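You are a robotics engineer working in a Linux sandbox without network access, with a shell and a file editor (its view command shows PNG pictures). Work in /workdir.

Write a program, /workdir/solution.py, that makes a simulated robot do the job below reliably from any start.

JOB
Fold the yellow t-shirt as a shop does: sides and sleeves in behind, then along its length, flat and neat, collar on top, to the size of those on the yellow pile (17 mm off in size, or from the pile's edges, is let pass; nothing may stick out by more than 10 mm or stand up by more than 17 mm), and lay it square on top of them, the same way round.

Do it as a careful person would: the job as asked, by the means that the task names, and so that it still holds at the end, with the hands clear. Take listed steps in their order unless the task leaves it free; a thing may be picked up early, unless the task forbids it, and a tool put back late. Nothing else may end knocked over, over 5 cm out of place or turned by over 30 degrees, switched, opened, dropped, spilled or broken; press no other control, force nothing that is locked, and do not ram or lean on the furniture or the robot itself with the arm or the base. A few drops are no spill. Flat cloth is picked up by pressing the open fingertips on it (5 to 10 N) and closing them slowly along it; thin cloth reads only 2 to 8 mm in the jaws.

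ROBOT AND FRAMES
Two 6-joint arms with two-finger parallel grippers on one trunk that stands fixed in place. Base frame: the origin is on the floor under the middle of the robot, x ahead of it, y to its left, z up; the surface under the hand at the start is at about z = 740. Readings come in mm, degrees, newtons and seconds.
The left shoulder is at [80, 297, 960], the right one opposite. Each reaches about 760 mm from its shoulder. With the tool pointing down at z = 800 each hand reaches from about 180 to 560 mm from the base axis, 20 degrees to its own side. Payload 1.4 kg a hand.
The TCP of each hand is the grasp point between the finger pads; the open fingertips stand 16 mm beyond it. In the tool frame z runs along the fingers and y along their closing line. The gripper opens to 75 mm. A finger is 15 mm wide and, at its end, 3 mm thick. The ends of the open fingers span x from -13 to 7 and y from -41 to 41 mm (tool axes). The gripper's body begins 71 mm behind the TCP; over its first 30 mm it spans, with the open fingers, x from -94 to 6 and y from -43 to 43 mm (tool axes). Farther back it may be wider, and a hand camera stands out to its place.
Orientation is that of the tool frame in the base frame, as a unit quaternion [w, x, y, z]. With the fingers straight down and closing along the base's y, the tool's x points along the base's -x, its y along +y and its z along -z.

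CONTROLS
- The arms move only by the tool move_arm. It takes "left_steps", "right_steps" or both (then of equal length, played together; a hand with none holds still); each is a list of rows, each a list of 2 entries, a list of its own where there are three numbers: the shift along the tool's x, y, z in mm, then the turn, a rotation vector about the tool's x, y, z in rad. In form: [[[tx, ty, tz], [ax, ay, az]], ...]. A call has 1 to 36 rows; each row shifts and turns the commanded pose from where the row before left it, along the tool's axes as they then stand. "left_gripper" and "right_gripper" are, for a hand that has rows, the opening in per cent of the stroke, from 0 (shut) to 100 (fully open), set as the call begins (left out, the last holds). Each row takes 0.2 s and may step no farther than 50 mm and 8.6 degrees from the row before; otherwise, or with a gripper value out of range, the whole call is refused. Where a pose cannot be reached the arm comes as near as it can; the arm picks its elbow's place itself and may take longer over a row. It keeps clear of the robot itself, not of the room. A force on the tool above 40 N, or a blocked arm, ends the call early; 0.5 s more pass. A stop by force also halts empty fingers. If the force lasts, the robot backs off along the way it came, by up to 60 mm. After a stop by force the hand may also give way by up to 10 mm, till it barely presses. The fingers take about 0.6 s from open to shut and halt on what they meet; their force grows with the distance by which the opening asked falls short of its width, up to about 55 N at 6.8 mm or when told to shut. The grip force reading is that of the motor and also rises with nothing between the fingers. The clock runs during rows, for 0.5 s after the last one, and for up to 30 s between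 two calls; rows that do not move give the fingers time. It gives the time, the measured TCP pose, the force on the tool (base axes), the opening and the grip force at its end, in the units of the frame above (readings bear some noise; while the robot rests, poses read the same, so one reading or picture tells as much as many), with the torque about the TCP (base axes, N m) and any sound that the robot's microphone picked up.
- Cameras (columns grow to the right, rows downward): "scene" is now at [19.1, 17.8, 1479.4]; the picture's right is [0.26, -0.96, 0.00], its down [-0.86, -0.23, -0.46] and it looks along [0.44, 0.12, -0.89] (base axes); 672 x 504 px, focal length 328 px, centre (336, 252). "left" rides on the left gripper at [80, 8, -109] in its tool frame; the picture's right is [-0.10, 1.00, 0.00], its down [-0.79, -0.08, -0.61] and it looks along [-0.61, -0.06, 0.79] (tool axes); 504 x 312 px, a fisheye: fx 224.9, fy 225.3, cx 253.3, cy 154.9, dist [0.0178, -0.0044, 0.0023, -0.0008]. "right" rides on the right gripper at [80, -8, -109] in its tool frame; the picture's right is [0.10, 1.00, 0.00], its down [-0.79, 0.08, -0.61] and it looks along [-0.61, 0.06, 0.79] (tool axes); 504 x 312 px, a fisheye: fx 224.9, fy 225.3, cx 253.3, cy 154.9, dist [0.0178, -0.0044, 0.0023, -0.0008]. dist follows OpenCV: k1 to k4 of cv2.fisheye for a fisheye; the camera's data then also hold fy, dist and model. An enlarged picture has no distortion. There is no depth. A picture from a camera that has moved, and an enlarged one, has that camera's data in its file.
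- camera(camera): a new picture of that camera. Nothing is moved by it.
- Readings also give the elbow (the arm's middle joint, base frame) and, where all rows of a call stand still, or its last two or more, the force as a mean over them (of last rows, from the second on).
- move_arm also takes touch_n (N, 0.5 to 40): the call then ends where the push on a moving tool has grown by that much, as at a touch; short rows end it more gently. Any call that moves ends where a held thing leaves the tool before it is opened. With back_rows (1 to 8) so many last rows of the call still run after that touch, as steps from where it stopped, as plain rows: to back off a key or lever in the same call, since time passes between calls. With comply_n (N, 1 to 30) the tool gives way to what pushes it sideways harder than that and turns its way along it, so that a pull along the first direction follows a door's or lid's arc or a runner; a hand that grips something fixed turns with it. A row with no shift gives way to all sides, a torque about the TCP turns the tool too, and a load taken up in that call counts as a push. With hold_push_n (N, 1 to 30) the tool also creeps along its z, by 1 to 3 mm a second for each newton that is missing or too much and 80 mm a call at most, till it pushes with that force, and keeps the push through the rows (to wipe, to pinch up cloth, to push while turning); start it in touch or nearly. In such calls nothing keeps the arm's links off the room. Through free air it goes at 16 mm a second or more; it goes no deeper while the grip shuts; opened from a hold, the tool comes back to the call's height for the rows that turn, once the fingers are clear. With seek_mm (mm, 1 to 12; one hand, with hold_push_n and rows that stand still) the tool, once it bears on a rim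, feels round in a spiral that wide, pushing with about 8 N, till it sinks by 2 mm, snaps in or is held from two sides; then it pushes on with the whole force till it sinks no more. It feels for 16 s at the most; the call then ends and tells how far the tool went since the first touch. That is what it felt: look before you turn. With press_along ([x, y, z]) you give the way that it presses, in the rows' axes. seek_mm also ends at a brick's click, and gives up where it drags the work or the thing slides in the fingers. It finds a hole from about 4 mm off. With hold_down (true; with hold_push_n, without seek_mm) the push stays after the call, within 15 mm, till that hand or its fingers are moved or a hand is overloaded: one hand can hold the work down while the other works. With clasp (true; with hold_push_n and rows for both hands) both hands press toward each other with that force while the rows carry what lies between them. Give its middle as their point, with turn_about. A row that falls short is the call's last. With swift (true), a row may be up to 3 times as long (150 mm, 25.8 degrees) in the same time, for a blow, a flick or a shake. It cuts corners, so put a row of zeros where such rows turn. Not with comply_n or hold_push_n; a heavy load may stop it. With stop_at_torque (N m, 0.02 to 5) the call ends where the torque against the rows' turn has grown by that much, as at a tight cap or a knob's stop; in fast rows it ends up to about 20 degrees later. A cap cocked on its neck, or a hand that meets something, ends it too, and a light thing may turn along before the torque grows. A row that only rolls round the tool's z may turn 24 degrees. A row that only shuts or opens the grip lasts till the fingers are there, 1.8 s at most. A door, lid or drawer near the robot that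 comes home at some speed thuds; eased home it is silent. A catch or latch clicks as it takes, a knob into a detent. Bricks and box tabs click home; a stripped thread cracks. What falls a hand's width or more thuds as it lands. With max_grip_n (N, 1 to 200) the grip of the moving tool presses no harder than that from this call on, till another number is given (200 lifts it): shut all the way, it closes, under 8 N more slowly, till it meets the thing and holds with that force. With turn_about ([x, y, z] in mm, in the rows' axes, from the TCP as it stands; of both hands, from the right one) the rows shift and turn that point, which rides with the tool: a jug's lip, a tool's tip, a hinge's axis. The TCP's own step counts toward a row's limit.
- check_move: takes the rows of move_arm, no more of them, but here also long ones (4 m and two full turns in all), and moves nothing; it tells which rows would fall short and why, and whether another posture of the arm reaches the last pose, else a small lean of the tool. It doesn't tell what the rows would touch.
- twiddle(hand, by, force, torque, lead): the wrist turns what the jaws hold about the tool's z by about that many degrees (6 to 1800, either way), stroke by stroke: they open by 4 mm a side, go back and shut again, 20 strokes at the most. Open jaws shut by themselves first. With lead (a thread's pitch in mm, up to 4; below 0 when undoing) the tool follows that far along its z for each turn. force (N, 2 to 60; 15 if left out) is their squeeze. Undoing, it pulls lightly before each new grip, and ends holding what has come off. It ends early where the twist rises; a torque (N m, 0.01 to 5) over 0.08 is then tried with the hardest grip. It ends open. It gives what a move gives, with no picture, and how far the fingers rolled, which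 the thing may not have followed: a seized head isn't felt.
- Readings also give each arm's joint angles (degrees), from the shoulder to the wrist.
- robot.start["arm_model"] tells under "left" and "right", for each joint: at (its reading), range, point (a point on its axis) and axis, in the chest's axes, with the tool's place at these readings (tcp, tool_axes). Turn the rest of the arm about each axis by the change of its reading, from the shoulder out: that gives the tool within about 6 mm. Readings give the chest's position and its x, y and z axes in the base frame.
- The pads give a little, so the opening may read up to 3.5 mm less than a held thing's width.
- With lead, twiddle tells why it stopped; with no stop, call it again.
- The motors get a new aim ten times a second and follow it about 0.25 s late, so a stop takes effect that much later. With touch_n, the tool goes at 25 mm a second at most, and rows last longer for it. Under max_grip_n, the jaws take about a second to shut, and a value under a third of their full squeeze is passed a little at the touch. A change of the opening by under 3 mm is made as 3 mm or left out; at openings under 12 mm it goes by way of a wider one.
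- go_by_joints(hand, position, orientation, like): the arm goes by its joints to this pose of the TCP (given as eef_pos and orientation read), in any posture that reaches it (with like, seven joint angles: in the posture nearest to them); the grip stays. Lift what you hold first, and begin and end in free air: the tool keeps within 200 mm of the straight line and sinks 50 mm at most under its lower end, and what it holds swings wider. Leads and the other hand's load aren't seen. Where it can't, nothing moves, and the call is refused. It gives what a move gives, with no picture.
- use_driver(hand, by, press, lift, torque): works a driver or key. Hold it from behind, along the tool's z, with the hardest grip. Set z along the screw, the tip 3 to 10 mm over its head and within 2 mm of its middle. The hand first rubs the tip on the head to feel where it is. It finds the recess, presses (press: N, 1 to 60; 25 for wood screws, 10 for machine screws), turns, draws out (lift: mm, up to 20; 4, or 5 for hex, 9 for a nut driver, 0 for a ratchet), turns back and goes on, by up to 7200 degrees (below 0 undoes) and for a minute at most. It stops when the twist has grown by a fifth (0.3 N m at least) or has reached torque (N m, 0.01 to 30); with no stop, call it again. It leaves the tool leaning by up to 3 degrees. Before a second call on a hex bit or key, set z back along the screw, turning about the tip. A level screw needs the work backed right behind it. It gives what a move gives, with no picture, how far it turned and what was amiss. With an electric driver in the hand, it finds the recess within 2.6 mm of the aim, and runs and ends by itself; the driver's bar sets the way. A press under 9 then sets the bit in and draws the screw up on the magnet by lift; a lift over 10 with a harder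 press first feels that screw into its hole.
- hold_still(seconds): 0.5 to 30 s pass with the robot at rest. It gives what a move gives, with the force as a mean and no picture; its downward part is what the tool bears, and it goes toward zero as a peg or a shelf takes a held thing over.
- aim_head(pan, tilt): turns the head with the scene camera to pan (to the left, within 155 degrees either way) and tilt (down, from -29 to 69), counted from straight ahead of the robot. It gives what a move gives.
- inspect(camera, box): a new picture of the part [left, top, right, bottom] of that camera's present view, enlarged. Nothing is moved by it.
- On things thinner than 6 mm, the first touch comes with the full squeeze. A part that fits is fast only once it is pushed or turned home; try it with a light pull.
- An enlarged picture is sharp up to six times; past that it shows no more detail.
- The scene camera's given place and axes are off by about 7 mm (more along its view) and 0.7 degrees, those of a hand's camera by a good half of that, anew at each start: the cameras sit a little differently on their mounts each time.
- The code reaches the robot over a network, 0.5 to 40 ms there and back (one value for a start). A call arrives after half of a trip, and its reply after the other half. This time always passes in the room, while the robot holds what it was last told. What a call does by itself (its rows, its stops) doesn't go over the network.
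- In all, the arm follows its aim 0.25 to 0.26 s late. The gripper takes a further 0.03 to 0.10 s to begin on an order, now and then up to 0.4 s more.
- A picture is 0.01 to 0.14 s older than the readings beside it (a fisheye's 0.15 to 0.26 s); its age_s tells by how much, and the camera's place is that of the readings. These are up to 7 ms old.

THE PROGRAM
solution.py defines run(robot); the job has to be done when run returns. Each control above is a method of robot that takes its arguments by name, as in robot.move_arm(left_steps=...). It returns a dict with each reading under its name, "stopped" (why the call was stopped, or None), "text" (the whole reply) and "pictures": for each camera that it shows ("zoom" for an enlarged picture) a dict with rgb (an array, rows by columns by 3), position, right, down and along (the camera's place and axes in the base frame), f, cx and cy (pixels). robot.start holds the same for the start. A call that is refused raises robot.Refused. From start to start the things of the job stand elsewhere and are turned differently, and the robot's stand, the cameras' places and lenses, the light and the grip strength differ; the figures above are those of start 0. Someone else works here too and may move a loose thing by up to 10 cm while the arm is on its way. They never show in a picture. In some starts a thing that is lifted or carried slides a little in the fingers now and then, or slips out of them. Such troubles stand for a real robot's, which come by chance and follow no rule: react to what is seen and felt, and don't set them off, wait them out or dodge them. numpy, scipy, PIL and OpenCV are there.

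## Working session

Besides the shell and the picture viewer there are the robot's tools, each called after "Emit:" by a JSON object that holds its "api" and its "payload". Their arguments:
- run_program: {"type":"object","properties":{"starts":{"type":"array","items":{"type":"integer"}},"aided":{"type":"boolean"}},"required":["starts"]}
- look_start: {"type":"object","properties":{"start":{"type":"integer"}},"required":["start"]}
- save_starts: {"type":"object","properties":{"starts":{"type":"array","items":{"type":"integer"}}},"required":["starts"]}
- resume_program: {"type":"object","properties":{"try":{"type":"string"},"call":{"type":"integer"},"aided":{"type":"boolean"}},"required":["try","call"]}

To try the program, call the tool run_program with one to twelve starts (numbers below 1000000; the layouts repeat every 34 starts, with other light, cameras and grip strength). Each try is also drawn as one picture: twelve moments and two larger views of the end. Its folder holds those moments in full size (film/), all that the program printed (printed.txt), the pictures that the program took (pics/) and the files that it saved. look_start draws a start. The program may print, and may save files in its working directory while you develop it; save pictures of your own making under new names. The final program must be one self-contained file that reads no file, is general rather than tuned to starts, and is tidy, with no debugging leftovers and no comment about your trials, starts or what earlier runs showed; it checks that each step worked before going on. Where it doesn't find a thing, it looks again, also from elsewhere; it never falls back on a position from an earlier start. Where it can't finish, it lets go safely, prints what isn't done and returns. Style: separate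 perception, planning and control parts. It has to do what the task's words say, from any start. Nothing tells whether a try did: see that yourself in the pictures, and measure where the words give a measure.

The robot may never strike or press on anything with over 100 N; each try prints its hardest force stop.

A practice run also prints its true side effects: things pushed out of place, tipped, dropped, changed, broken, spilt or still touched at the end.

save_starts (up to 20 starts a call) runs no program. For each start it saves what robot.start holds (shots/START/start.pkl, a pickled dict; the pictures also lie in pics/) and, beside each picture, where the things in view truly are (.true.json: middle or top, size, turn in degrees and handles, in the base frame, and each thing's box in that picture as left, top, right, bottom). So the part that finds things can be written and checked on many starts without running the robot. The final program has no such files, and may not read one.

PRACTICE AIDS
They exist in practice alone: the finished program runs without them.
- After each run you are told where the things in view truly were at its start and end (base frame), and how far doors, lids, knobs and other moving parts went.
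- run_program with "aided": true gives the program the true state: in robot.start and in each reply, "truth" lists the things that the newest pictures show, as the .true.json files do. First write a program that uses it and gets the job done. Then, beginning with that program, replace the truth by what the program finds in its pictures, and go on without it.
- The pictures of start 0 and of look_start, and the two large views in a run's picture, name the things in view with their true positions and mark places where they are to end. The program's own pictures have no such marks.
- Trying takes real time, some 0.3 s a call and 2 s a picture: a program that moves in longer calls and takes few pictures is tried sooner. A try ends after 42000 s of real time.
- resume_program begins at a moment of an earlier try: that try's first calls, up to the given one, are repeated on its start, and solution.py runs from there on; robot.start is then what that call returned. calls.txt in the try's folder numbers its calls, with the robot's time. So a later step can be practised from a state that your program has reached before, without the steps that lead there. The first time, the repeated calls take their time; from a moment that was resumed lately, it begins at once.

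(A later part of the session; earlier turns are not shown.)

```bash
cd /workdir/dev; cat head.py per.py
```

```text
import copy
from dataclasses import astuple, dataclass, replace

import cv2
import numpy as np
from scipy import ndimage
from scipy.optimize import least_squares
from scipy.spatial import cKDTree
from scipy.spatial.transform import Rotation as Rot

# ---------------------------------------------------------------- perception

TABLE_Z = 740.0
CLOTH_Z = 742.0


class Camera:
    """A picture with its lens and its pose in the base frame."""

    def __init__(self, picture):
        self.rgb = picture["rgb"]
        self.position = np.array(picture["position"], float)
        axes = np.array([picture["right"], picture["down"], picture["along"]], float).T
        self.axes = Rot.from_matrix(axes).as_matrix()
        self.focal = np.array([picture["f"], picture.get("fy", picture["f"])], float)
        self.centre = np.array([picture["cx"], picture["cy"]], float) - 0.5
        self.dist = np.array(picture["dist"]) if picture.get("model") == "fisheye" else None

    def moved(self, change, pivot=None):
        """The camera shifted by change[:3] (mm) and turned by change[3:] (rad) about the pivot."""
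        other = copy.copy(self)
        turn = Rot.from_rotvec(change[3:]).as_matrix()
        pivot = self.position if pivot is None else pivot
        other.position = pivot + turn @ (self.position - pivot) + change[:3]
        other.axes = turn @ self.axes
        return other

    def _bend(self, angle):
        return 1 + sum(k * angle ** (2 * i + 2) for i, k in enumerate(self.dist))

    def project(self, points):
        local = (np.asarray(points, float) - self.position) @ self.axes
        if self.dist is None:
            return self.centre + self.focal * local[..., :2] / local[..., 2:]
        radius = np.linalg.norm(local[..., :2], axis=-1, keepdims=True) + 1e-9
        angle = np.arctan2(radius, local[..., 2:])
        return self.centre + self.focal * local[..., :2] / radius * angle * self._bend(angle)

    def local_rays(self, pixels):
        flat = (np.asarray(pixels, float) - self.centre) / self.focal
        if self.dist is None:
            rays = np.concatenate([flat, np.ones_like(flat[..., :1])], -1)
            return rays / np.linalg.norm(rays, axis=-1, keepdims=True)
        radius = np.linalg.norm(flat, axis=-1, keepdims=True) + 1e-9
        angle = radius
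        for _ in range(5):
            angle = radius / self._bend(angle)
        return np.concatenate([flat / radius * np.sin(angle), np.cos(angle)], -1)

    def hit(self, local_rays, z):
        """Where rays meet the level plane at height z."""
        rays = local_rays @ self.axes.T
        return self.position[:2] + rays[..., :2] * (z - self.position[2]) / np.minimum(rays[..., 2:], -0.02)


def yellowness(rgb):
    """Green against blue with the tone curve undone, so that sun and shade read alike."""
    level = cv2.GaussianBlur(rgb.astype(np.float32), (0, 0), 0.8)
    light = np.log((level + 6) / (268 - level))
    return light[..., 1] - light[..., 2]


class Grid:
    """A view from above: rows run against x, columns against y."""

    def __init__(self, x_range=(60, 960), y_range=(-760, 700), cell=1.5):
        self.x1, self.y1, self.cell = x_range[1], y_range[1], cell
        self.xy = np.stack(np.meshgrid(np.arange(x_range[1], x_range[0], -cell),
                                       np.arange(y_range[1], y_range[0], -cell), indexing="ij"), -1)

    def index(self, xy):
        """(column, row) of base-frame points."""
        xy = np.asarray(xy, float)
        return np.stack([self.y1 - xy[..., 1], self.x1 - xy[..., 0]], -1) / self.cell

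    def point(self, index):
        index = np.asarray(index, float) * self.cell
        return np.stack([self.x1 - index[..., 1], self.y1 - index[..., 0]], -1)

    def render(self, camera, image, z):
        pixels = camera.project(np.dstack([self.xy, np.full(self.xy.shape[:2], z)])).astype(np.float32)
        return cv2.remap(image, pixels[..., 0], pixels[..., 1], cv2.INTER_LINEAR)

    def fill(self, polygon):
        mask = np.zeros(self.xy.shape[:2], np.uint8)
        cv2.fillPoly(mask, [np.round(self.index(polygon) * 16).astype(np.int32)], 1, shift=4)
        return mask

    def sample(self, image, xy):
        at = self.index(xy)
        return ndimage.map_coordinates(image, [at[..., 1], at[..., 0]], order=1, mode="nearest")

    def distance(self, mask):
        """Signed distance (mm) to the edge of the mask, below zero inside."""
        mask = mask.astype(np.uint8)
        outside = cv2.distanceTransform(1 - mask, cv2.DIST_L2, cv2.DIST_MASK_PRECISE)
        inside = cv2.distanceTransform(mask, cv2.DIST_L2, cv2.DIST_MASK_PRECISE)
        return cv2.GaussianBlur((outside - inside + mask - 0.5) * self.cell, (0, 0), 1.0)


def direction(degrees):
    return np.array([np.cos(np.radians(degrees)), np.sin(np.radians(degrees))])


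def bearing(way):
    return float(np.degrees(np.arctan2(way[1], way[0])))


class Frame:
    """A place on the table: u runs from hem to collar, v to the left of that."""

    def __init__(self, origin, angle):
        self.origin, self.angle = np.array(origin, float), float(angle)
        self.u, self.v = direction(angle), direction(angle + 90)

    def at(self, u, v):
        return self.origin + np.multiply.outer(u, self.u) + np.multiply.outer(v, self.v)

    def local(self, xy):
        return (np.asarray(xy) - self.origin) @ np.array([self.u, self.v]).T


# Half the outline of the flat shirt, (u, v) in mm from the middle of the hem.
HALF_OUTLINE = np.array([(0, 164.5), (259, 165), (261, 169), (251, 195), (252, 204), (330, 256), (339, 255),
                         (363, 216), (388, 170), (406, 127), (430, 65), (442, 53), (433, 42), (428, 22), (427, 0)])
OUTLINE = np.vstack([HALF_OUTLINE, HALF_OUTLINE[-2::-1] * (1, -1)])


def cloth_level(yellow, where):
    """The yellowness half way between the table's and the cloth's."""
    values = yellow[where]
    level = 0.8
    for _ in range(3):
        if (values > level).sum() < 50 or (values < level).sum() < 50:
            break
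        level = (np.median(values[values > level]) + np.median(values[values < level])) / 2
    return float(np.clip(level, 0.55, 1.15))


def edge_rays(camera):
    """Rays (camera axes) to the places where cloth meets table, leaving out the dark robot."""
    yellow = yellowness(camera.rgb)
    bright = cv2.GaussianBlur(camera.rgb.max(2).astype(np.float32), (0, 0), 0.8)
    level = cloth_level(yellow, bright > 70)
    cloth = yellow > level
    if not (cloth & (bright > 70)).any():
        return np.zeros((0, 3))
    dark = bright < 0.5 * np.percentile(bright[cloth & (bright > 70)], 25)
    usable = ~ndimage.binary_dilation(dark, iterations=4)
    pixels = []
    for axis, (a, b) in enumerate(((np.s_[:, :-1], np.s_[:, 1:]), (np.s_[:-1], np.s_[1:]))):
        rows, columns = np.nonzero((cloth[a] != cloth[b]) & usable[a])
        found = np.c_[columns, rows].astype(float)
        first, second = yellow[a][rows, columns], yellow[b][rows, columns]
        found[:, axis] += (level - first) / (second - first)
        pixels.append(found)
    return camera.local_rays(np.vstack(pixels))


def register(camera, grid, field, prior, pivot=None, z=CLOTH_Z):
    """Move the camera till the cloth edges that it sees lie on those of the distance field.

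    Returns the move, its covariance, and the share and number of edge points that then agree.
    """
    rays = edge_rays(camera)
    rays = rays[(rays @ camera.axes.T)[:, 2] < -0.15]
    rays = rays[np.abs(grid.sample(field, camera.hit(rays, z))) < 80]
    rays = rays[::max(1, len(rays) // 500)]
    change = np.zeros(6)
    if len(rays) < 30:
        return change, prior, 0.0, 0
    steps = np.diag([0.3] * 3 + [0.001] * 3)
    belief = np.linalg.inv(prior)
    for width in (40, 30, 20, 14, 10, 7, 5, 4, 3, 2.5, 2, 2, 2):
        gap = grid.sample(field, camera.moved(change, pivot).hit(rays, z))
        slope = np.array([(grid.sample(field, camera.moved(change + s, pivot).hit(rays, z)) - gap) / s.sum()
                          for s in steps]).T
        noise = np.maximum(np.linalg.norm(slope[:, 3:], axis=1) / camera.focal[0], 1.0)
        weight = 1 / (1 + (gap / noise / width) ** 2) ** 2 / noise ** 2 / (4 * width ** 2)
        normal = slope.T @ (weight[:, None] * slope) + belief
        change -= np.linalg.solve(normal, slope.T @ (weight * gap) + belief @ change)
    agree = np.abs(gap) < 2.5 * noise
    return change, np.linalg.inv(normal), float(agree.mean()), int(agree.sum())


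def fingertip_pixel(camera, expected):
    """The point of the dark finger near the expected pixel, or None where it doesn't stand out."""
    column, row = np.round(expected).astype(int)
    left, top = column - 24, row - 24
    window = cv2.GaussianBlur(camera.rgb.max(2).astype(np.float32), (0, 0), 0.7)[top:top + 60, left:left + 49]
    finger, ground = np.percentile(window[-15:], 10), np.percentile(window[:8], 10)
    if ground < 1.7 * finger + 10:
        return None
    labels, count = ndimage.label(window < (finger + ground) / 2)
    if not labels[-1].any():
        return None
    rows, columns = np.nonzero(labels == np.bincount(labels[-1])[1:].argmax() + 1)
    point = rows <= rows.min() + 2
    if rows.min() < 3 or point.sum() > 24:
        return None
    return np.array([columns[point].mean() + left, rows.min() + top])


class View:
    """What the scene camera shows of the table, seen from above."""

    def __init__(self, cameras, z=CLOTH_Z):
        self.grid, self.cameras = Grid(), cameras
        self.cloth = self.mask(z)

    def image(self, make, z):
        """One top view from all pictures; later, closer ones lie over earlier ones."""
        merged = None
        for camera in self.cameras:
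            layer = self.grid.render(camera, make(camera.rgb), z)
            seen = self.grid.render(camera, np.ones(camera.rgb.shape[:2], np.float32), z) > 0.999
            if merged is None:
                merged = layer
            merged[seen] = layer[seen]
        return merged

    def mask(self, z):
        """Yellow cloth, as if all of it lay at height z."""
        yellow = self.image(yellowness, z)
        colour = cv2.GaussianBlur(self.image(lambda rgb: rgb.astype(np.float32), z), (0, 0), 2)
        lit = colour.max(2) > 45
        mask = (yellow > cloth_level(yellow, lit)) & lit & (colour[..., 1] > 0.56 * colour[..., 0])
        return ndimage.binary_fill_holes(ndimage.binary_opening(mask, iterations=2))

    def blob(self, near, z=None):
        """The patch of cloth that covers most of the given polygon, or None."""
        labels, _ = ndimage.label(self.cloth if z is None else self.mask(z))
        counts = np.bincount(labels[self.grid.fill(near) > 0], minlength=2)[1:]
        return labels == counts.argmax() + 1 if counts.max() > 500 else None

    def contour(self, mask):
        contours, _ = cv2.findContours(mask.astype(np.uint8), cv2.RETR_EXTERNAL, cv2.CHAIN_APPROX_NONE)
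        return self.grid.point(max(contours, key=len)[:, 0])


def find_flat_shirt(view):
    """The frame of the spread-out shirt and the share of its outline that is seen, by template search."""
    grid, step = view.grid, 4
    coarse = cv2.resize(view.cloth.astype(np.float32), None, fx=1 / step, fy=1 / step, interpolation=cv2.INTER_AREA)
    size = 60
    coarse = cv2.copyMakeBorder(coarse, size, size, size, size, cv2.BORDER_CONSTANT) - 0.5
    best = (-np.inf,)
    for angle in range(-180, 180, 4):
        shape = Frame((0, 0), angle).at(OUTLINE[:, 0] - 220, OUTLINE[:, 1])
        body = np.zeros((2 * size + 1, 2 * size + 1), np.uint8)
        cv2.fillPoly(body, [np.round(size - shape[:, ::-1] / (grid.cell * step)).astype(np.int32)], 1)
        rim = cv2.dilate(body, np.ones((7, 7), np.uint8)) - body
        _, score, _, place = cv2.minMaxLoc(cv2.matchTemplate(coarse, body - rim.astype(np.float32), cv2.TM_CCORR))
        best = max(best, (score, angle, place))
    _, angle, place = best
    middle = grid.point((np.array(place) + 0.5) * step)
    return fit_outline(view, Frame(middle - 220 * direction(angle), angle), OUTLINE)


def fit_outline(view, frame, outline, mask=None):
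    """Shift and turn the frame till the outline lies on the cloth's edge; also gives the share that does."""
    field = view.grid.distance(view.cloth if mask is None else mask)
    points = along_outline(outline, 5)

    def gaps(x):
        return view.grid.sample(field, Frame(x[:2], x[2]).at(*points.T))

    x = np.r_[frame.origin, frame.angle]
    for width in (12, 4):
        x = least_squares(gaps, x, loss="cauchy", f_scale=width, x_scale=[1, 1, 0.2], diff_step=None).x
    return Frame(x[:2], x[2]), float((np.abs(gaps(x)) < 8).mean())


def patch(view, mask, frame, u_range=(-60, 520), v_range=(-300, 300)):
    """The mask resampled in the frame's own axes, a millimetre a cell, with the u and v of its rows and columns."""
    u, v = np.arange(*u_range, dtype=float), np.arange(*v_range, dtype=float)
    return view.grid.sample(mask.astype(np.float32), frame.at(*np.meshgrid(u, v, indexing="ij"))) > 0.5, u, v


def side_edge(view, mask, frame, side, u_range):
    """u and v along the cloth's left (side 1) or right (side -1) edge."""
    cells, u, v = patch(view, mask, frame, u_range)
    rows = cells.any(1)
    return u[rows], side * np.where(cells[rows], side * v, -np.inf).max(1)


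def end_edge(view, mask, frame, end, v_range):
    """v and u along the cloth's collar-side (end 1) or hem-side (end -1) edge."""
    cells, u, v = patch(view, mask, frame, v_range=v_range)
    columns = cells.any(0)
    return v[columns], end * np.where(cells[:, columns].T, end * u, -np.inf).max(1)


def line_fit(x, y):
    """Slope and offset of a line through the points, little swayed by bumps."""
    fit = np.polyfit(x, y, 1)
    for _ in range(5):
        fit = np.polyfit(x, y, 1, w=1 / np.hypot(1, (y - np.polyval(fit, x)) / 3))
    return fit


def square_up(view, mask, frame, length):
    """The frame moved onto a folded piece: u along its side edges, the origin in the middle of its near end."""
    for _ in range(2):
        left, right = (line_fit(*side_edge(view, mask, frame, side, (20, length - 45))) for side in (1, -1))
        slope, offset = (left + right) / 2
        frame = Frame(frame.at(0, offset), frame.angle + np.degrees(np.arctan(slope)))
        frame = Frame(frame.at(np.median(end_edge(view, mask, frame, -1, (-70, 70))[1]), 0), frame.angle)
    return frame


def along_outline(outline, spacing):
    return np.vstack([np.linspace(a, b, max(1, int(np.linalg.norm(b - a) / spacing)), endpoint=False)
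                      for a, b in zip(outline, np.roll(outline, -1, 0))])


def outward_normals(ring, reach):
    tangent = np.roll(ring, -reach, 0) - np.roll(ring, reach, 0)
    area = (ring[:, 0] * np.roll(ring[:, 1], -1) - ring[:, 1] * np.roll(ring[:, 0], -1)).sum()
    return np.sign(area) * tangent[:, ::-1] * (1, -1) / (np.linalg.norm(tangent, axis=1, keepdims=True) + 1e-9)


class Shape:
    """An outline bent smoothly onto the cloth's edge: tells where each point of the pattern has got to."""

    KNOTS = np.array([(u, v) for u in (0, 110, 220, 330, 440) for v in (-260, -130, 0, 130, 260)], float)
    FREEDOM = np.r_[40, 25, 25, [9] * len(KNOTS)]

    def __init__(self, edge, frame, outline):
        self.start, self.weights = frame, np.zeros((len(self.FREEDOM), 2))
        points, edge = along_outline(outline, 5), frame.local(edge)
        edge_normals, basis = outward_normals(edge, 4)[::3], self._basis(points)
        edge = edge[::3]
        for width in (30, 30, 20, 20, 14, 10, 10, 7, 7, 5, 5, 4, 4):
            bent = points + basis @ self.weights
            normals = outward_normals(bent, 1)
            ours, theirs = np.c_[bent, width * normals], np.c_[edge, width * edge_normals]
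            i = np.r_[np.arange(len(bent)), cKDTree(ours).query(theirs)[1]]
            j = np.r_[cKDTree(theirs).query(ours)[1], np.arange(len(edge))]
            gaps = np.linalg.norm(edge[j] - bent[i], axis=1)
            trust = 1 / (1 + (gaps / width) ** 2) / width
            ways = np.vstack([normals[i], 0.15 * normals[i, ::-1] * (1, -1)]) * np.tile(trust, 2)[:, None]
            rows = (np.tile(basis[i], (2, 1))[:, :, None] * ways[:, None]).reshape(len(ways), -1)
            wanted = (np.tile(edge[j] - points[i], (2, 1)) * ways).sum(1)
            self.weights = np.linalg.solve(rows.T @ rows + 4 * np.eye(rows.shape[1]), rows.T @ wanted).reshape(-1, 2)
        self.share = float((gaps < 8).mean())
        self.strain = float(np.abs(self.weights[1:]).max())
        middle = self.at(np.array([0.0, 430.0]), np.zeros(2))
        self.frame = Frame(middle[0], frame.angle + bearing(np.diff(frame.local(middle), axis=0)[0]))

    def _basis(self, points):
        bumps = np.exp(-((points[..., None, :] - self.KNOTS) ** 2).sum(-1) / (2 * 110 ** 2))
        return np.concatenate([np.ones_like(points[..., :1]), (points - (220, 0)) / 200, bumps], -1) * self.FREEDOM

    def at(self, u, v):
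        points = np.stack([u, v], -1).astype(float)
        return self.start.at(*(points + self._basis(points) @ self.weights).T)
```

```bash
cd /workdir/dev; cat kin.py ctl.py dbg.py
```

```text
# ---------------------------------------------------------------- kinematics

HANDS = ("left", "right")
OTHER = {"left": "right", "right": "left"}
UP = np.array([0.0, 0.0, 1.0])
TIP = np.array([-2.0, 0.0, 16.0])          # middle of the fingers' ends, tool axes
TIP_HALF_WIDTH = 8.0
PLATE = np.array([[-120.0, -415.0, 820.0], [163.0, 415.0, 882.0]])      # the slab that carries the arms
JOINT_LIMITS = np.radians([[-130, 130], [-60, 105], [34, 152], [-78, 78], [12, 168], [-110, 110]])
# Balls (link, x, y, z, radius) that hold an arm: upper arm, forearm, wrist and hand, each in its own axes.
ARM_BALLS = np.array([[0, 0, 0, 0, 50], [0, 65, 0, 2, 44], [0, 132, 0, 0, 50], [0, 201, 0, 0, 48], [0, 280, 0, 2, 60],
                      [1, 61, 0, 26, 46], [1, 31, 0, 58, 85], [1, 115, 0, 10, 40], [1, 162, 0, 0, 30],
                      [1, 211, 0, 18, 42], [1, 250, 0, -22, 39], [2, 14, 0, -2, 49], [2, 96, 0, 24, 35],
                      [3, 85, 0, -118, 18], [3, 40, 0, -115, 10], [3, -85, 53, -64, 15], [3, -85, -53, -64, 15],
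                      [3, -46, 0, -159, 32], [3, -44, 0, -100, 35], [3, -15, 45, -48, 15], [3, -15, -45, -48, 15],
                      [3, -3, 30, 0, 10], [3, -3, -30, 0, 10]])
ARM_GAP = 38.0
# Balls (x, y, z, radius; tool axes) round the camera, the gripper's body and the wrist.
HAND_BALLS = np.array([[80, 0, -109, 27], [40, 0, -115, 12], [-88, 37, -80, 10], [-88, -37, -80, 10],
                       [0, 37, -80, 10], [0, -37, -80, 10], [-44, 0, -140, 45], [-44, 0, -205, 52],
                       [-3, 25, 0, 24], [-3, -25, 0, 24]], float)


def turn_matrix(axis, angle):
    return cv2.Rodrigues(np.asarray(axis, float) * angle)[0]


def quaternion_matrix(q):
    return Rot.from_quat([q[1], q[2], q[3], q[0]]).as_matrix()


def cross(a, b):
    return a[..., [1, 2, 0]] * b[..., [2, 0, 1]] - a[..., [2, 0, 1]] * b[..., [1, 2, 0]]


def ball_gaps(a, b):
    return np.linalg.norm(a[:, None] - b[None], axis=2) - ARM_BALLS[:, 4, None] - ARM_BALLS[:, 4]


@dataclass
class Goal:
    """Where the fingertips are to be, and how the hand should stand (degrees).

    The jaws close across the heading. Lean points the fingers along the heading, tilt points them to its left.
    Slack 0 holds tilt and heading fast, slack 1 lets them yield to the reach; the lean always yields.
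    """
    tip: np.ndarray
    heading: float
    lean: float = 0.0
    tilt: float = 0.0
    slack: float = 0.0
    floor: float = TABLE_Z

    def toward(self, other, share):
        return Goal(*(a + (b - a) * share for a, b in zip(astuple(self), astuple(other))))

    def but(self, shift=(0, 0, 0), **changes):
        return replace(self, tip=self.tip + np.asarray(shift, float), **changes)


class Chain:
    """One arm's joints and links."""

    JOINTS = [0, 1, 3, 4, 5, 6]

    def __init__(self, start, hand):
        model = start["arm_model"][hand]
        chest_axes, chest = np.array(start["chest axes"]), np.array(start["chest position"])
        self.zero = np.radians(np.array(model["at"])[self.JOINTS])
        self.points = np.array(model["point"])[self.JOINTS] @ chest_axes + chest
        axes = np.array(model["axis"])[self.JOINTS] @ chest_axes
        self.axes = axes / np.linalg.norm(axes, axis=1, keepdims=True)
        self.tcp = np.array(start[hand + "_eef_pos"], float)
        self.tool = quaternion_matrix(start[hand + "_orientation"])
        self.shift, self.offsets = np.zeros(3), np.zeros(6)
        self.side = 1 if hand == "left" else -1

    def forward(self, q, shift=0.0):
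        """TCP, tool axes, and a point on and the axis of each joint."""
        turn, place, points, axes = np.eye(3), np.zeros(3) + shift, [], []
        for axis, point, angle in zip(self.axes, self.points, q - self.zero):
            points.append(turn @ point + place)
            axes.append(turn @ axis)
            turn = turn @ turn_matrix(axis, angle)
            place = points[-1] - turn @ point
        return turn @ self.tcp + place, turn @ self.tool, np.array(points), np.array(axes)

    def tip(self, q):
        tcp, tool, _, _ = self.forward(q, self.shift)
        return tcp + tool @ TIP - UP * TIP_HALF_WIDTH * abs(tool[2, 0])

    def goal(self, q, near_heading):
        """The goal that this posture fulfils."""
        tool = self.forward(q)[1]
        heading = np.degrees(np.arctan2(-tool[0, 1], tool[1, 1]))
        heading = near_heading + (heading - near_heading + 180) % 360 - 180
        return Goal(self.tip(q), heading, np.degrees(np.arctan2(-tool[2, 0], -tool[2, 2])),
                    np.degrees(np.arcsin(tool[2, 1])))

    def balls(self, q):
        """Centres of the ARM_BALLS, as the robot itself reckons them."""
        tcp, tool, points, axes = self.forward(q - self.offsets)
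        along = np.diff(points[1:5], axis=0)
        along /= np.linalg.norm(along, axis=1, keepdims=True)
        frames = np.r_[np.stack([along, np.tile(axes[1], (3, 1)), cross(along, axes[1])], -1), [tool]]
        link = ARM_BALLS[:, 0]
        return np.r_[points[1:4], [tcp]][link] + np.einsum("kij,kj->ki", frames[link], ARM_BALLS[:, 1:4])

    def _errors(self, q, goal, other):
        """Weighted misses of the goal, of the joint limits and of the clearances, and their slopes."""
        tcp, tool, points, axes = self.forward(q, self.shift)
        ahead, left = np.r_[direction(goal.heading), 0], np.r_[direction(goal.heading + 90), 0]
        end = tcp + tool @ TIP
        misses = [(end - UP * TIP_HALF_WIDTH * abs(tool[2, 0]) - goal.tip) / 0.3]
        slopes = [cross(axes, end - points).T / 0.3]
        tilt, lean = np.radians(goal.tilt), np.radians(goal.lean)
        upright = UP * np.cos(tilt) - left * np.sin(tilt)
        beside = ahead * np.cos(lean) + upright * np.sin(lean)
        for axis, normal, give in ((tool[:, 1], upright, 0.7 + 14 * goal.slack), (tool[:, 1], ahead, 3 + 12 * goal.slack),
                                   (tool[:, 2], beside, 15)):
            misses.append([axis @ normal / np.radians(give)])
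            slopes.append([cross(axes, axis) @ normal / np.radians(give)])
        beyond = q - np.clip(q, *JOINT_LIMITS.T)
        misses.append(beyond / 0.005)
        slopes.append(np.diag(beyond != 0) / 0.005)
        centres = tcp + HAND_BALLS[:, :3] @ tool.T
        off_plate = centres - np.clip(centres, *PLATE)
        off_plate[~off_plate.any(1)] = (1e-3, 0, 0)
        span = np.linalg.norm(off_plate, axis=1)
        for centre, (_, _, z, radius), offset, gap in zip(centres, HAND_BALLS, off_plate, span):
            over_floor = centre[2] - goal.floor - radius - 10 if z < 0 else 0.0
            for room, way in ((over_floor, UP), (gap - radius - 20, offset / gap)):
                if room < 0:
                    misses.append([room])
                    slopes.append([cross(axes, centre - points) @ way])
        if other is not None:
            own = self.balls(q)
            gaps = ball_gaps(own, other)
            for i in np.nonzero(gaps.min(1) < ARM_GAP)[0]:
                way = own[i] - other[gaps[i].argmin()]
                moving = np.arange(6) < (2, 3, 4, 6)[ARM_BALLS[i, 0]]
                misses.append([(gaps[i].min() - ARM_GAP) / 2])
                slopes.append([cross(axes, own[i] - points) @ way / np.linalg.norm(way) * moving / 2])
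        return np.concatenate(misses), np.vstack(slopes)

    def guess(self, goal):
        """A rough posture for the goal."""
        base = self.points[0]
        toward = bearing(goal.tip - base)
        roll = (goal.heading - toward + 180) % 360 - 180
        return np.radians([toward * np.sign(self.axes[0, 2]), 35, 95, 40, 90, np.clip(roll, -105, 105) * self.side])

    def solve(self, goal, q=None, other=None):
        """The posture that best meets the goal clear of the other arm's balls, and its miss (under 10 is good)."""
        q = self.guess(goal) if q is None else q
        misses, slopes = self._errors(q, goal, other)
        damping = 30.0
        for _ in range(60):
            step = -np.linalg.solve(slopes.T @ slopes + damping * np.eye(6), slopes.T @ misses)
            step *= min(1.0, 0.15 / (np.abs(step).max() + 1e-12))
            q = q + step
            misses, slopes = self._errors(q, goal, other)
            if np.abs(step).max() < 3e-4:
                break
            damping *= 1.12
        return q, float(misses @ misses)


def solve_both(chains, goals, postures):
    """Postures for the hands that have goals, clear of each other; the worst miss; and the gap between the arms."""
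    postures, misses = dict(postures), {}
    for hand, goal in goals.items():
        postures[hand], misses[hand] = chains[hand].solve(goal, postures.get(hand))
    for _ in range(4):
        balls = {hand: chains[hand].balls(postures[hand]) for hand in HANDS}
        gap = ball_gaps(*balls.values()).min()
        if gap > ARM_GAP - 4:
            break
        for hand, goal in goals.items():
            free = postures[hand]
            best, misses[hand] = chains[hand].solve(goal, free, balls[OTHER[hand]])
            postures[hand] = best if len(goals) == 1 or _ > 0 or hand != next(iter(goals)) else (best + free) / 2
            balls[hand] = chains[hand].balls(postures[hand])
    return postures, max(misses.values()), float(ball_gaps(*balls.values()).min())

# ---------------------------------------------------------------- control

FRICTION = np.radians([0.33, 1.0, 1.15, 1.85, 1.2, 1.5])     # how far each joint trails its command
FINGER_POINT = np.array([5.5, 2.5, 16.0])                     # the finger's point as the hand camera sees it, jaws shut
ROW_MM, ROW_RAD = 48.0, np.radians(8.3)
STROKE = 75.0


class Arm:
    """One arm: what it was told, what it reads, and what the pictures say about its true place."""

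    def __init__(self, start, hand):
        self.hand, self.chain = hand, Chain(start, hand)
        # joint offsets (6), base shift (2), camera shift (3) and turn (3) on its mount
        self.errors = np.zeros(14)
        self.doubt = np.diag(np.r_[np.radians([0.9, 1.5, 1.5, 2.2, 1.6, 2.3]), 6, 6, 4, 4, 5, [0.006] * 3] ** 2)
        self.seen_at = None
        self.read(start)
        self.command, self.lead, self.goal = self.pose, np.zeros(6), self.chain.goal(self.q, 0.0)

    def read(self, reply):
        self.joints = np.radians(np.array(reply[self.hand + "_joint angles"])[Chain.JOINTS])
        self.pose = np.array(reply[self.hand + "_eef_pos"]), quaternion_matrix(reply[self.hand + "_orientation"])
        self.force = np.array(reply[self.hand + "_contact_force"])
        self.opening = reply[self.hand + "_opening"]

    @property
    def q(self):
        """The joints as they truly stand."""
        return self.joints + self.errors[:6]

    @property
    def tip(self):
        return self.chain.tip(self.q)

    def friction(self, q):
        """The friction grows at the shoulder with the reach."""
        reach = np.linalg.norm((self.chain.tip(q) - self.chain.points[0])[:2])
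        return FRICTION * np.r_[1, 1 + 0.0027 * max(reach - 200, 0), 1 + 0.0004 * max(reach - 200, 0), 1, 1, 1]

    def commands(self, postures):
        """Poses to command so that the joints, for all their friction, pass through these true postures."""
        now, lead, poses, told = self.q, self.lead, [], []
        for q in postures:
            way, band = q - now, self.friction(q)
            moves = np.abs(way) > np.radians(0.13)
            keeps = (lead * way > 0) & (np.abs(lead) > 0.6 * band) & (np.abs(lead) < 1.6 * band) & (len(postures) <= 4)
            lead = np.where(moves & ~keeps, np.sign(way) * band, lead)
            now = np.where(moves, q, now)
            told.append(now - self.errors[:6] + lead)
            poses.append(self.chain.forward(told[-1])[:2])
        return poses, told

    def halted(self):
        """A stop has made the measured pose the commanded one."""
        self.command, self.lead = self.pose, np.zeros(6)
        self.goal = replace(self.chain.goal(self.q, self.goal.heading), slack=self.goal.slack)

    def _camera_at(self, camera, errors):
        """The hand camera's true pose if the arm had these errors."""
        read_tcp, read_tool, _, _ = self.chain.forward(self.joints)
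        tcp, tool, _, _ = self.chain.forward(self.joints + errors[:6], np.r_[errors[6:8], 0])
        true = copy.copy(camera)
        true.position = tcp + tool @ (read_tool.T @ (camera.position - read_tcp) + errors[8:11])
        true.axes = tool @ Rot.from_rotvec(errors[11:]).as_matrix() @ read_tool.T @ camera.axes
        return true

    def true_camera(self, camera):
        return self._camera_at(camera, self.errors)

    def _slopes(self, measure):
        steps = np.diag(np.sqrt(np.diag(self.doubt)) * 0.01)
        here = measure(self.errors)
        return here, np.array([(measure(self.errors + s) - here) / s.sum() for s in steps]).T

    def _accept(self, errors, doubt):
        self.errors, self.doubt = errors, (doubt + doubt.T) / 2
        self.chain.shift, self.chain.offsets = np.r_[errors[6:8], 0], errors[:6]

    def learn_fingers(self, camera):
        """Where the camera sits on its mount, from where it sees the empty fingers' points."""
        for side in (-1, 1):
            point = (FINGER_POINT + (0, self.opening / 2, 0)) * (1, side, 1)

            def pixel(errors):
                tcp, tool, _, _ = self.chain.forward(self.joints + errors[:6], np.r_[errors[6:8], 0])
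                return self._camera_at(camera, errors).project(tcp + tool @ point)

            expected, slopes = self._slopes(pixel)
            seen = fingertip_pixel(camera, expected)
            spread = slopes @ self.doubt @ slopes.T + 1.5 ** 2 * np.eye(2)
            if seen is not None and (seen - expected) @ np.linalg.solve(spread, seen - expected) < 14:
                gain = self.doubt @ slopes.T @ np.linalg.inv(spread)
                self._accept(self.errors + gain @ (seen - expected), self.doubt - gain @ slopes @ self.doubt)

    def learn_touch(self, z):
        """The fingertips rest on something at height z."""
        def height(errors):
            return self.chain.tip(self.joints + errors[:6])[2:]

        expected, slopes = self._slopes(height)
        spread = slopes @ self.doubt @ slopes.T + 1.5 ** 2
        gain = self.doubt @ slopes.T / spread
        note(f"  {self.hand} touch: off {expected[0] - z:.1f} sd {np.sqrt(spread[0, 0]):.1f}")
        self._accept(self.errors + gain @ (z - expected), self.doubt - gain @ slopes @ self.doubt)

    def learn_place(self, camera, grid, field, z=CLOTH_Z):
        """Where the arm truly is, from cloth edges that the scene camera has mapped. False if they don't match."""
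        if self.seen_at is not None:
            moved = min(np.abs(self.joints - self.seen_at).max() / 0.4, 1.0)
            self.doubt[:6, :6] += np.eye(6) * np.radians(0.08 + 0.25 * moved) ** 2
        self.seen_at = self.joints
        pivot, true = self.tip, self.true_camera(camera)

        def move(errors):
            other = self._camera_at(camera, errors)
            turn = other.axes @ true.axes.T
            return np.r_[other.position - pivot - turn @ (true.position - pivot), Rot.from_matrix(turn).as_rotvec()]

        _, slopes = self._slopes(move)
        prior = slopes @ self.doubt @ slopes.T
        change, posterior, share, count = register(true, grid, field, prior, pivot, z)
        surprise = change @ np.linalg.solve(prior, change)
        note(f"  {self.hand} sees: change {change[:3].round(1)} {np.degrees(change[3:]).round(1)} share {share:.2f} n {count} surprise {surprise:.0f}")
        if share < 0.45 or count < 80 or surprise > 70:
            return False
        gain = self.doubt @ slopes.T @ np.linalg.inv(prior)
        self._accept(self.errors + gain @ change, self.doubt - gain @ (prior - posterior) @ gain.T)
        return True


class Motion:
    """Moves both arms together along planned postures."""

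    def __init__(self, robot):
        self.robot = robot
        self.arms = {hand: Arm(robot.start, hand) for hand in HANDS}
        self.chains = {hand: arm.chain for hand, arm in self.arms.items()}
        self.stopped = None

    def _read(self, reply):
        for arm in self.arms.values():
            arm.read(reply)
        self.reply = reply

    def _call(self, rows, opening=None, **options):
        for hand in rows:
            options[hand + "_steps"] = rows[hand]
            if opening is not None:
                options[hand + "_gripper"] = 100 * opening / STROKE
        self._read(self.robot.move_arm(**options))
        self.stopped = self.reply["stopped"]
        if self.stopped:
            note(f"  STOP {self.stopped}")
            for hand in rows:
                self.arms[hand].halted()

    def _find_command(self, hands):
        """After a row fell short the commanded pose is unknown; a stop at the slightest push makes it the measured one."""
        for way in (1, -1, 1):
            self._call({hand: [[(self.arms[hand].pose[1].T @ UP * way * 6).tolist(), [0, 0, 0]]] * 3 for hand in hands},
                       touch_n=0.5)
            if self.stopped:
                return
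        for hand in hands:
            self.arms[hand].halted()

    def follow(self, postures, opening=None, rest=0):
        """Play lists of true postures, one a row; opening is in mm. Gives the reason if it ended early."""
        count = max(len(way) for way in postures.values()) + rest
        plans = {hand: self.arms[hand].commands(list(way) + [way[-1]] * (count - len(way))) for hand, way in postures.items()}
        rows, last = [], {hand: self.arms[hand].command for hand in plans}
        for i in range(count):
            steps = {hand: (poses[i][0] - last[hand][0], Rot.from_matrix(last[hand][1].T @ poses[i][1]).as_rotvec())
                     for hand, (poses, _) in plans.items()}
            parts = int(max(max(np.linalg.norm(s) / ROW_MM, np.linalg.norm(t) / ROW_RAD) for s, t in steps.values())) + 1
            for _ in range(parts):
                row = {}
                for hand, (shift, turn) in steps.items():
                    place, tool = last[hand]
                    last[hand] = place + shift / parts, tool @ Rot.from_rotvec(turn / parts).as_matrix()
                    row[hand] = [(tool.T @ shift / parts).tolist(), (turn / parts).tolist()], last[hand], plans[hand][1][i]
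                rows.append(row)
        for first in range(0, len(rows), 36):
            chunk = rows[first:first + 36]
            self._call({hand: [row[hand][0] for row in chunk] for hand in plans}, opening)
            reason = self.stopped or next((text for key, text in self.reply.items() if "hand out of reach" in key), None)
            if reason:
                if not self.stopped:
                    note(f"  SHORT {[k[:5] for k in self.reply if 'out of reach' in k]} {reason}")
                    self._find_command(plans)
                return reason
            for hand in plans:
                _, self.arms[hand].command, told = chunk[-1][hand]
                self.arms[hand].lead = told - self.arms[hand].joints
        return None

    def postures(self):
        return {hand: arm.q for hand, arm in self.arms.items()}

    def glide(self, route, step=25.0, opening=None, rest=0):
        """Move the fingertips through a list of {hand: goal}, in straight lines of `step` mm a row."""
        postures, now = {hand: [] for hand in route[0]}, self.postures()
        for ends in route:
            starts = {hand: self.arms[hand].goal for hand in ends}
            length = max(max(np.linalg.norm(ends[h].tip - starts[h].tip) / step,
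                             np.abs(np.subtract(astuple(ends[h])[1:4], astuple(starts[h])[1:4])).max() / 6) for h in ends)
            count = max(1, int(np.ceil(length - 0.05)))
            for i in range(1, count + 1):
                now, miss, gap = solve_both(self.chains, {h: starts[h].toward(ends[h], i / count) for h in ends}, now)
                for hand in ends:
                    postures[hand].append(now[hand])
            if miss > 15 or gap < 30: note(f"  hard goal miss {miss:.0f} gap {gap:.0f} " + " ".join(f"{h[0]} {ends[h].tip.round()} q {np.degrees(now[h]).round()}" for h in ends))
            for hand in ends:
                self.arms[hand].goal = ends[hand]
        return self.follow(postures, opening, rest)

    def clearance(self, postures):
        """The least gap between the two arms in these postures."""
        return ball_gaps(*(arm.chain.balls(postures.get(hand, arm.q)) for hand, arm in self.arms.items())).min()

    def travel(self, goals, opening=None):
        """Swing to the goals together, or one arm after the other where that keeps them farther apart."""
        ends, _, _ = solve_both(self.chains, goals, {h: q for h, q in self.postures().items() if h not in goals})

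        def gap(order):
            at, least = {}, 40.0
            for hands in order:
                for share in np.linspace(0.1, 1, 10):
                    at.update({h: self.arms[h].q + share * (ends[h] - self.arms[h].q) for h in hands})
                    least = min(least, self.clearance(at))
            return least - 5 * len(order)

        order = max([[tuple(goals)]] + ([[("left",), ("right",)], [("right",), ("left",)]] if len(goals) > 1 else []), key=gap)
        if gap(order) < 25: note(f"  travel {order} gap {gap(order):.0f}")
        for hands in order:
            reason = self.swing({hand: ends[hand] for hand in hands}, opening)
            if reason:
                return reason
            for hand in hands:
                self.arms[hand].goal = goals[hand]
        return None

    def swing(self, ends, opening=None, clear=850.0):
        """Go by the joints to these postures, with the empty fingertips kept high on the way."""
        count = 2
        for hand, end in ends.items():
            arm = self.arms[hand]
            poses = [arm.chain.forward(q)[:2] for q in np.linspace(arm.q, end, 9)]
            count = max(count, *(8 * max(np.linalg.norm(b[0] - a[0]) / 40, Rot.from_matrix(a[1].T @ b[1]).magnitude() / 0.125)
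                                 for a, b in zip(poses, poses[1:])))
        count, postures = int(np.ceil(count)), {}
        for hand, end in ends.items():
            arm, way = self.arms[hand], []
            heights = arm.tip[2], arm.chain.tip(end)[2]
            for i, q in enumerate(np.linspace(arm.q, end, count + 1)[1:-1], 1):
                goal = arm.chain.goal(q, 0.0)
                height = min(clear, heights[0] + 25 * i, heights[1] + 25 * (count - i))
                way.append(arm.chain.solve(goal.but(UP * max(height - goal.tip[2], 0), slack=0.3), q)[0])
            postures[hand] = way + [end]
        return self.follow(postures, opening)

    def grip(self, hands, opening, **options):
        """Set the jaws and leave the arms as they are."""
        self._call({hand: [[[0, 0, 0], [0, 0, 0]]] for hand in hands}, opening, **options)
        return self.stopped

import os, time, pickle, json
_T0 = time.time()
START = int(os.getcwd().split("start")[-1].split("_")[0]) if "start" in os.path.basename(os.getcwd()) else 0
VAR = START // 34
np.set_printoptions(precision=1, suppress=True, linewidth=170)
def note(text):
    with open("log.txt", "a") as f: f.write(text + "\n")
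def state(m, tag, hands=("left", "right")):
    s = f"[{tag}] t={m.reply['t']:.1f} real={time.time()-_T0:.0f} gap={m.clearance({}):.0f}"
    for h in hands:
        a = m.arms[h]; g = a.chain.goal(a.q, a.goal.heading)
        s += f"\n    {h[0]} tip={a.tip.round(1)} e={(a.tip-a.goal.tip).round(1)} h/l/t={g.heading:.0f}/{g.lean:.0f}/{g.tilt:.0f} F={a.force} o={a.opening}"
    note(s)
def keep(name, view, frame, polys=(), z=745, u=(-60, 500), v=(-280, 280)):
    U, V = np.meshgrid(np.arange(u[1], u[0], -1.0), np.arange(v[1], v[0], -1.0), indexing="ij")
    px = view.cameras[-1].project(np.dstack([frame.at(U, V), np.full(U.shape, z)])).astype(np.float32)
    im = cv2.remap(view.cameras[-1].rgb, px[..., 0], px[..., 1], cv2.INTER_LINEAR)
    for poly in polys:
        l = frame.local(poly)
        for a, b in zip(l, np.roll(l, -1, 0)):
            for p in np.linspace(a, b, max(2, int(np.linalg.norm(a - b) / 6))): cv2.circle(im, (int(round(v[1] - p[1])), int(round(u[1] - p[0]))), 1, (0, 0, 255), -1)
    cv2.imwrite(f"top_{name}.png", im[..., ::-1])
def rect(frame, u0, u1, half=94.5): return frame.at(np.array([u0, u0, u1, u1], float), np.array([half, -half, -half, half]))
```

```bash
cd /workdir/dev; cat job0.py p7.py; cat mk.sh; cat /tmp/fk.sh
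```

```text
PARK = {"left": Goal(np.array([150.0, 540, 1000]), 70, 10, slack=1), "right": Goal(np.array([90.0, -540, 1000]), -82, 10, slack=1)}
def P(frame, u, v, z=0.0): return np.r_[frame.at(u, v), TABLE_Z + z]
def centred(x, y, angle, length=442): return Frame(np.array([x, y]) - length / 2 * direction(angle), angle)
def between(a, b, shift, turn, length=442):
    mid = a.at(length / 2, 0) + shift * (b.at(length / 2, 0) - a.at(length / 2, 0))
    return centred(*mid, a.angle + turn * (b.angle - a.angle), length)

class Job:
    def __init__(self, robot):
        self.robot, self.m = robot, Motion(robot)
        robot.aim_head(pan=-10, tilt=60)
        self.scene = None; self.presses = []
    def zoom(self, poly, z=750):
        px = self.scene.project(np.c_[poly, np.full(len(poly), z)])
        mid, half = (px.max(0) + px.min(0)) / 2, ((px.max(0) - px.min(0)) / 2 / (4, 3)).max() * np.array([4, 3])
        half = np.minimum(half, (336, 252)); mid = np.clip(mid, half, (672, 504) - half)
        r = self.robot.inspect(camera="scene", box=[int(x) for x in np.r_[mid - half, mid + half]])
        for t in r.get("truth", []):
            if "own_corners" in t: self.shirt = t; note(f"  TRUTH top {t['top_z']:.0f} own {np.array(t['own_corners'], int).tolist()} neck {t['neck']}")
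        return Camera(r["pictures"]["zoom"])
    def look(self, poly=None):
        self.m.travel(PARK)
        if self.scene is None:
            r = self.robot.camera(camera="scene"); self.truth = r.get("truth")
            self.scene = Camera(r["pictures"]["scene"])
        self.view = View([self.scene] if poly is None else [self.zoom(poly)])
        return self.view
    def calibrate(self, hands, field, z=CLOTH_Z):
        for h in hands:
            cam = Camera(self.robot.camera(camera=h)["pictures"][h]); a = self.m.arms[h]
            a.learn_fingers(cam); a.learn_place(cam, self.view.grid, field, z)
    def best_heading(self, hand, way, headings):
        """way(heading) -> goals"""
        chain = self.m.chains[hand]
        def cost(heading):
            q, total = None, 0.0
            for goal in way(heading):
                q, miss = chain.solve(goal, q); total += miss
            return total
        costs = [cost(h) for h in headings]; note(f"  headings {hand} {np.round(costs).astype(int)}")
        return headings[int(np.argmin(costs))]
    def pinch(self, goals, field, opening=40, press=14, z=CLOTH_Z):
        m = self.m
        m.travel({h: g.but(UP * 70) for h, g in goals.items()}, opening)
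        if field is not None: self.calibrate(goals, field, z)
        m.glide([{h: g.but(UP * 28) for h, g in goals.items()}], step=15)
        todo = dict(goals)
        for attempt in range(3):
            free = {h: (m.arms[h].q, m.arms[h].lead) for h in todo}
            m.glide([{h: g.but(UP * -press) for h, g in todo.items()}], step=12)
            for _ in range(2):
                more = {h: press + 2 * attempt - (m.arms[h].tip[2] - m.arms[h].goal.tip[2]) for h in todo}
                more = {h: m.arms[h].goal.but(-UP * d) for h, d in more.items() if d > 4}
                if more: note("  deeper " + str(list(more))); m.glide([more], step=12)
            state(m, "press", todo)
            for h in todo: self.presses.append((h, m.arms[h].q, m.arms[h].lead, m.arms[h].goal.tip, m.arms[h].force, m.arms[h].errors))
            pickle.dump(self.presses, open("presses.pkl", "wb"))
            m.grip(todo, 0, max_grip_n=40)
            state(m, "shut", todo)
            todo = {h: g for h, g in todo.items() if m.arms[h].opening < 0.8}
            if not todo: return True
            note("  MISSED " + str(list(todo)))
            m.glide([{h: g.but(UP * 22) for h, g in todo.items()}], step=15)
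            m.grip(todo, opening + 8)
        return False
    def release(self, ways, opening=40):
        m = self.m
        state(m, "laid", ways)
        m.grip(ways, opening)
        m.glide([{h: m.arms[h].goal.but(w, slack=0.5) for h, w in ways.items()}], step=25)
    def slide(self, F0, F1, holds, field, length=442, z=10, leans=(20, 0), turn=1.0, **k):
        m = self.m
        frames = [between(F0, F1, min(1, 1.8 * s), s, length) for s in np.linspace(0, 1, 7)]
        def way(h, heading, uv, lean):
            return [Goal(P(F, *uv, z if i else 2), heading + turn * (F.angle - F0.angle), lean, slack=0.6 if i else 0) for i, F in enumerate(frames)]
        lean = dict(zip(HANDS, leans))
        heading = {h: self.best_heading(h, lambda x: way(h, x, holds[h], lean[h])[::3], list(range(-120, 121, 20))) for h in holds}
        note(f"  heading {heading}")
        self.pinch({h: way(h, heading[h], holds[h], lean[h])[0] for h in holds}, field, **k)
        got = {h: F0.local(m.arms[h].tip[:2]) for h in holds}; note(f"  got {got}")
        ways = {h: way(h, heading[h], got[h], lean[h]) for h in holds}
        m.glide([{h: ways[h][0].but(UP * z) for h in holds}] + [{h: ways[h][i] for h in holds} for i in range(1, len(frames))], step=25)
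        self.release({h: UP * 55 for h in holds})
    def flip(self, F0, side, edge_x, y, style, field):
        """grip the fold line on this side, lay face down with the flap on top; gives the new frame"""
        m = self.m
        us = {"left": 392, "right": 28}
        G = Frame((edge_x - side * 94, y - 221), 90)            # face down: the fold edge is at v = -side * 94
        turn = {"along": {"left": 0, "right": 0}, "across": {"left": -90, "right": 90}, "oblique": {"left": -45, "right": 45}}[style]
        g = {h: Goal(P(F0, us[h], side * 94, 2), F0.angle - 90 + turn[h], 12) for h in HANDS}
        self.pinch(g, field)
        got = {h: F0.local(m.arms[h].tip[:2]) for h in g}; note(f"  got {got}")
        def at(s, z, lean, slack=1.0):
            return {h: Goal(P(G, got[h][0], side * s - got[h][1], z), turn[h], lean if style != "across" else 12, slack=slack) for h in HANDS}
        first = {h: g[h].but(P(F0, got[h][0], got[h][1] - side * 25, 60) - g[h].tip, slack=.5) for h in HANDS}
        m.glide([first, at(365, 395, 30 if side < 0 else 0)], step=35)
        state(m, "top"); self.zoom(rect(G, -60, 500, 330), 900)
        m.glide([at(335, 345, 30 if side < 0 else 0), at(20, 32, 10), at(0, 12, 10, .5)], step=25)
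        self.release({h: UP * 55 + np.r_[G.v, 0] * -side * 12 for h in g})
        return G
    def fold_over(self, F, side, edge, field, over=15, loop=15, lean=-10):
        """fold the flap on this side (v sign) over so that its edge comes to |v| = edge(u)"""
        m = self.m
        holds = {"left": (322, side * 222), "right": (30, side * 146)}
        out = side * np.sign(F.v[0])       # +1 where the flap lies away from the robot
        g = {h: Goal(P(F, *holds[h], 2), F.angle - 90, lean * out) for h in HANDS}
        self.pinch(g, field)
        got = {h: F.local(m.arms[h].tip[:2]) for h in g}; note(f"  got {got}")
        def arc(a, extra=0.0, z=None):
            goals = {}
            for h in HANDS:
                r = side * got[h][1] - edge(got[h][0])
                v = edge(got[h][0]) + r * np.cos(a) + (loop - extra) * a / np.pi
                goals[h] = Goal(P(F, got[h][0], side * v, z if z is not None else 8 + (0.75 * r) * np.sin(a) + 12 * a / np.pi), F.angle - 90, lean * out * np.cos(a), slack=.4)
            return goals
        m.glide([arc(a, over) for a in np.radians([25, 55, 90, 125, 155, 180])] + [arc(np.pi, 0, 13)], step=22)
        self.release({h: UP * 55 + np.r_[F.v, 0] * -side * 15 for h in g})

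def half_outline(side, edge=94):
    """outline with the flap on `side` folded in"""
    keep = OUTLINE[OUTLINE[:, 1] * side < 80]
    pts = [(0, side * edge), (418, side * edge)]
    return np.vstack([pts, keep]) if side > 0 else np.vstack([keep, pts[::-1]])

def run(robot):
    J = Job(robot); m = J.m
    view = J.look(); F, share = find_flat_shirt(view)
    view = J.look(rect(F, -60, 500, 300)); F, share = fit_outline(view, F, OUTLINE)
    note(f"shirt {F.origin} {F.angle:.1f} {share:.2f}"); keep("0", view, F, [F.at(*OUTLINE.T)])
    side, style = [(1, "across"), (1, "along"), (-1, "along"), (-1, "oblique")][VAR % 4]
    T = centred(470 if side > 0 else 450, 140, 90)
    holds = [{"left": (362, 165), "right": (32, -132)}, {"left": (388, 110), "right": (32, -60)}, {"left": (318, 215), "right": (32, -132)}][VAR // 4 % 3]
    J.slide(F, T, holds, view.grid.distance(view.blob(rect(F, 0, 400))))
    view = J.look(rect(T, -60, 500, 300)); F, share = fit_outline(view, T, OUTLINE)
    note(f"after0 shift {F.at(221, 0) - T.at(221, 0)} {F.angle - T.angle:.1f} share {share:.2f}"); keep("1", view, F, [F.at(*OUTLINE.T)])
    G = J.flip(F, side, 585 if side > 0 else 270, 130, style, view.grid.distance(view.blob(rect(F, 0, 400))))
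    view = J.look(rect(G, -60, 500, 300)); mask = view.blob(rect(G, 0, 400))
    F2, share = fit_outline(view, G, half_outline(-side), mask)
    u, v = side_edge(view, mask, F2, -side, (10, 400)); line = line_fit(u, -side * v)
    note(f"after1 shift {G.local(F2.origin)} {F2.angle - G.angle:.1f} share {share:.2f} edge {v[::43]}")
    keep("2", view, F2, [F2.at(*half_outline(-side).T)])
    J.fold_over(F2, side, lambda u: 189 - np.polyval(line, u), view.grid.distance(mask), over=[15, 30, 0][VAR // 4 % 3])
    view = J.look(rect(F2, -60, 500, 300)); mask = view.blob(rect(F2, 0, 400))
    F3 = square_up(view, mask, F2, 440)
    (ul, vl), (ur, vr) = side_edge(view, mask, F3, 1, (10, 400)), side_edge(view, mask, F3, -1, (10, 400))
    collar = end_edge(view, mask, F3, 1, (-70, 70))[1].max()
    note(f"after2 shift {F2.local(F3.origin)} {F3.angle - F2.angle:.1f} left {vl[::43]} right {vr[::43]} collar {collar}")
    keep("3", view, F3, [rect(F3, 0, 418)])
    state(m, "end")
#!/bin/sh
cd /workdir/dev; cat head.py per.py kin.py ctl.py dbg.py "$@" > ../solution.py; python3 -m py_compile ../solution.py
#!/bin/sh
cd /workdir/dev
for s in "$@"; do echo "== $s"; python3 fake.py $s 2>&1 | tail -3; grep -E "hard|heading |travel|SHORT" /tmp/fake_start$s/log.txt | cut -c1-200; done
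```

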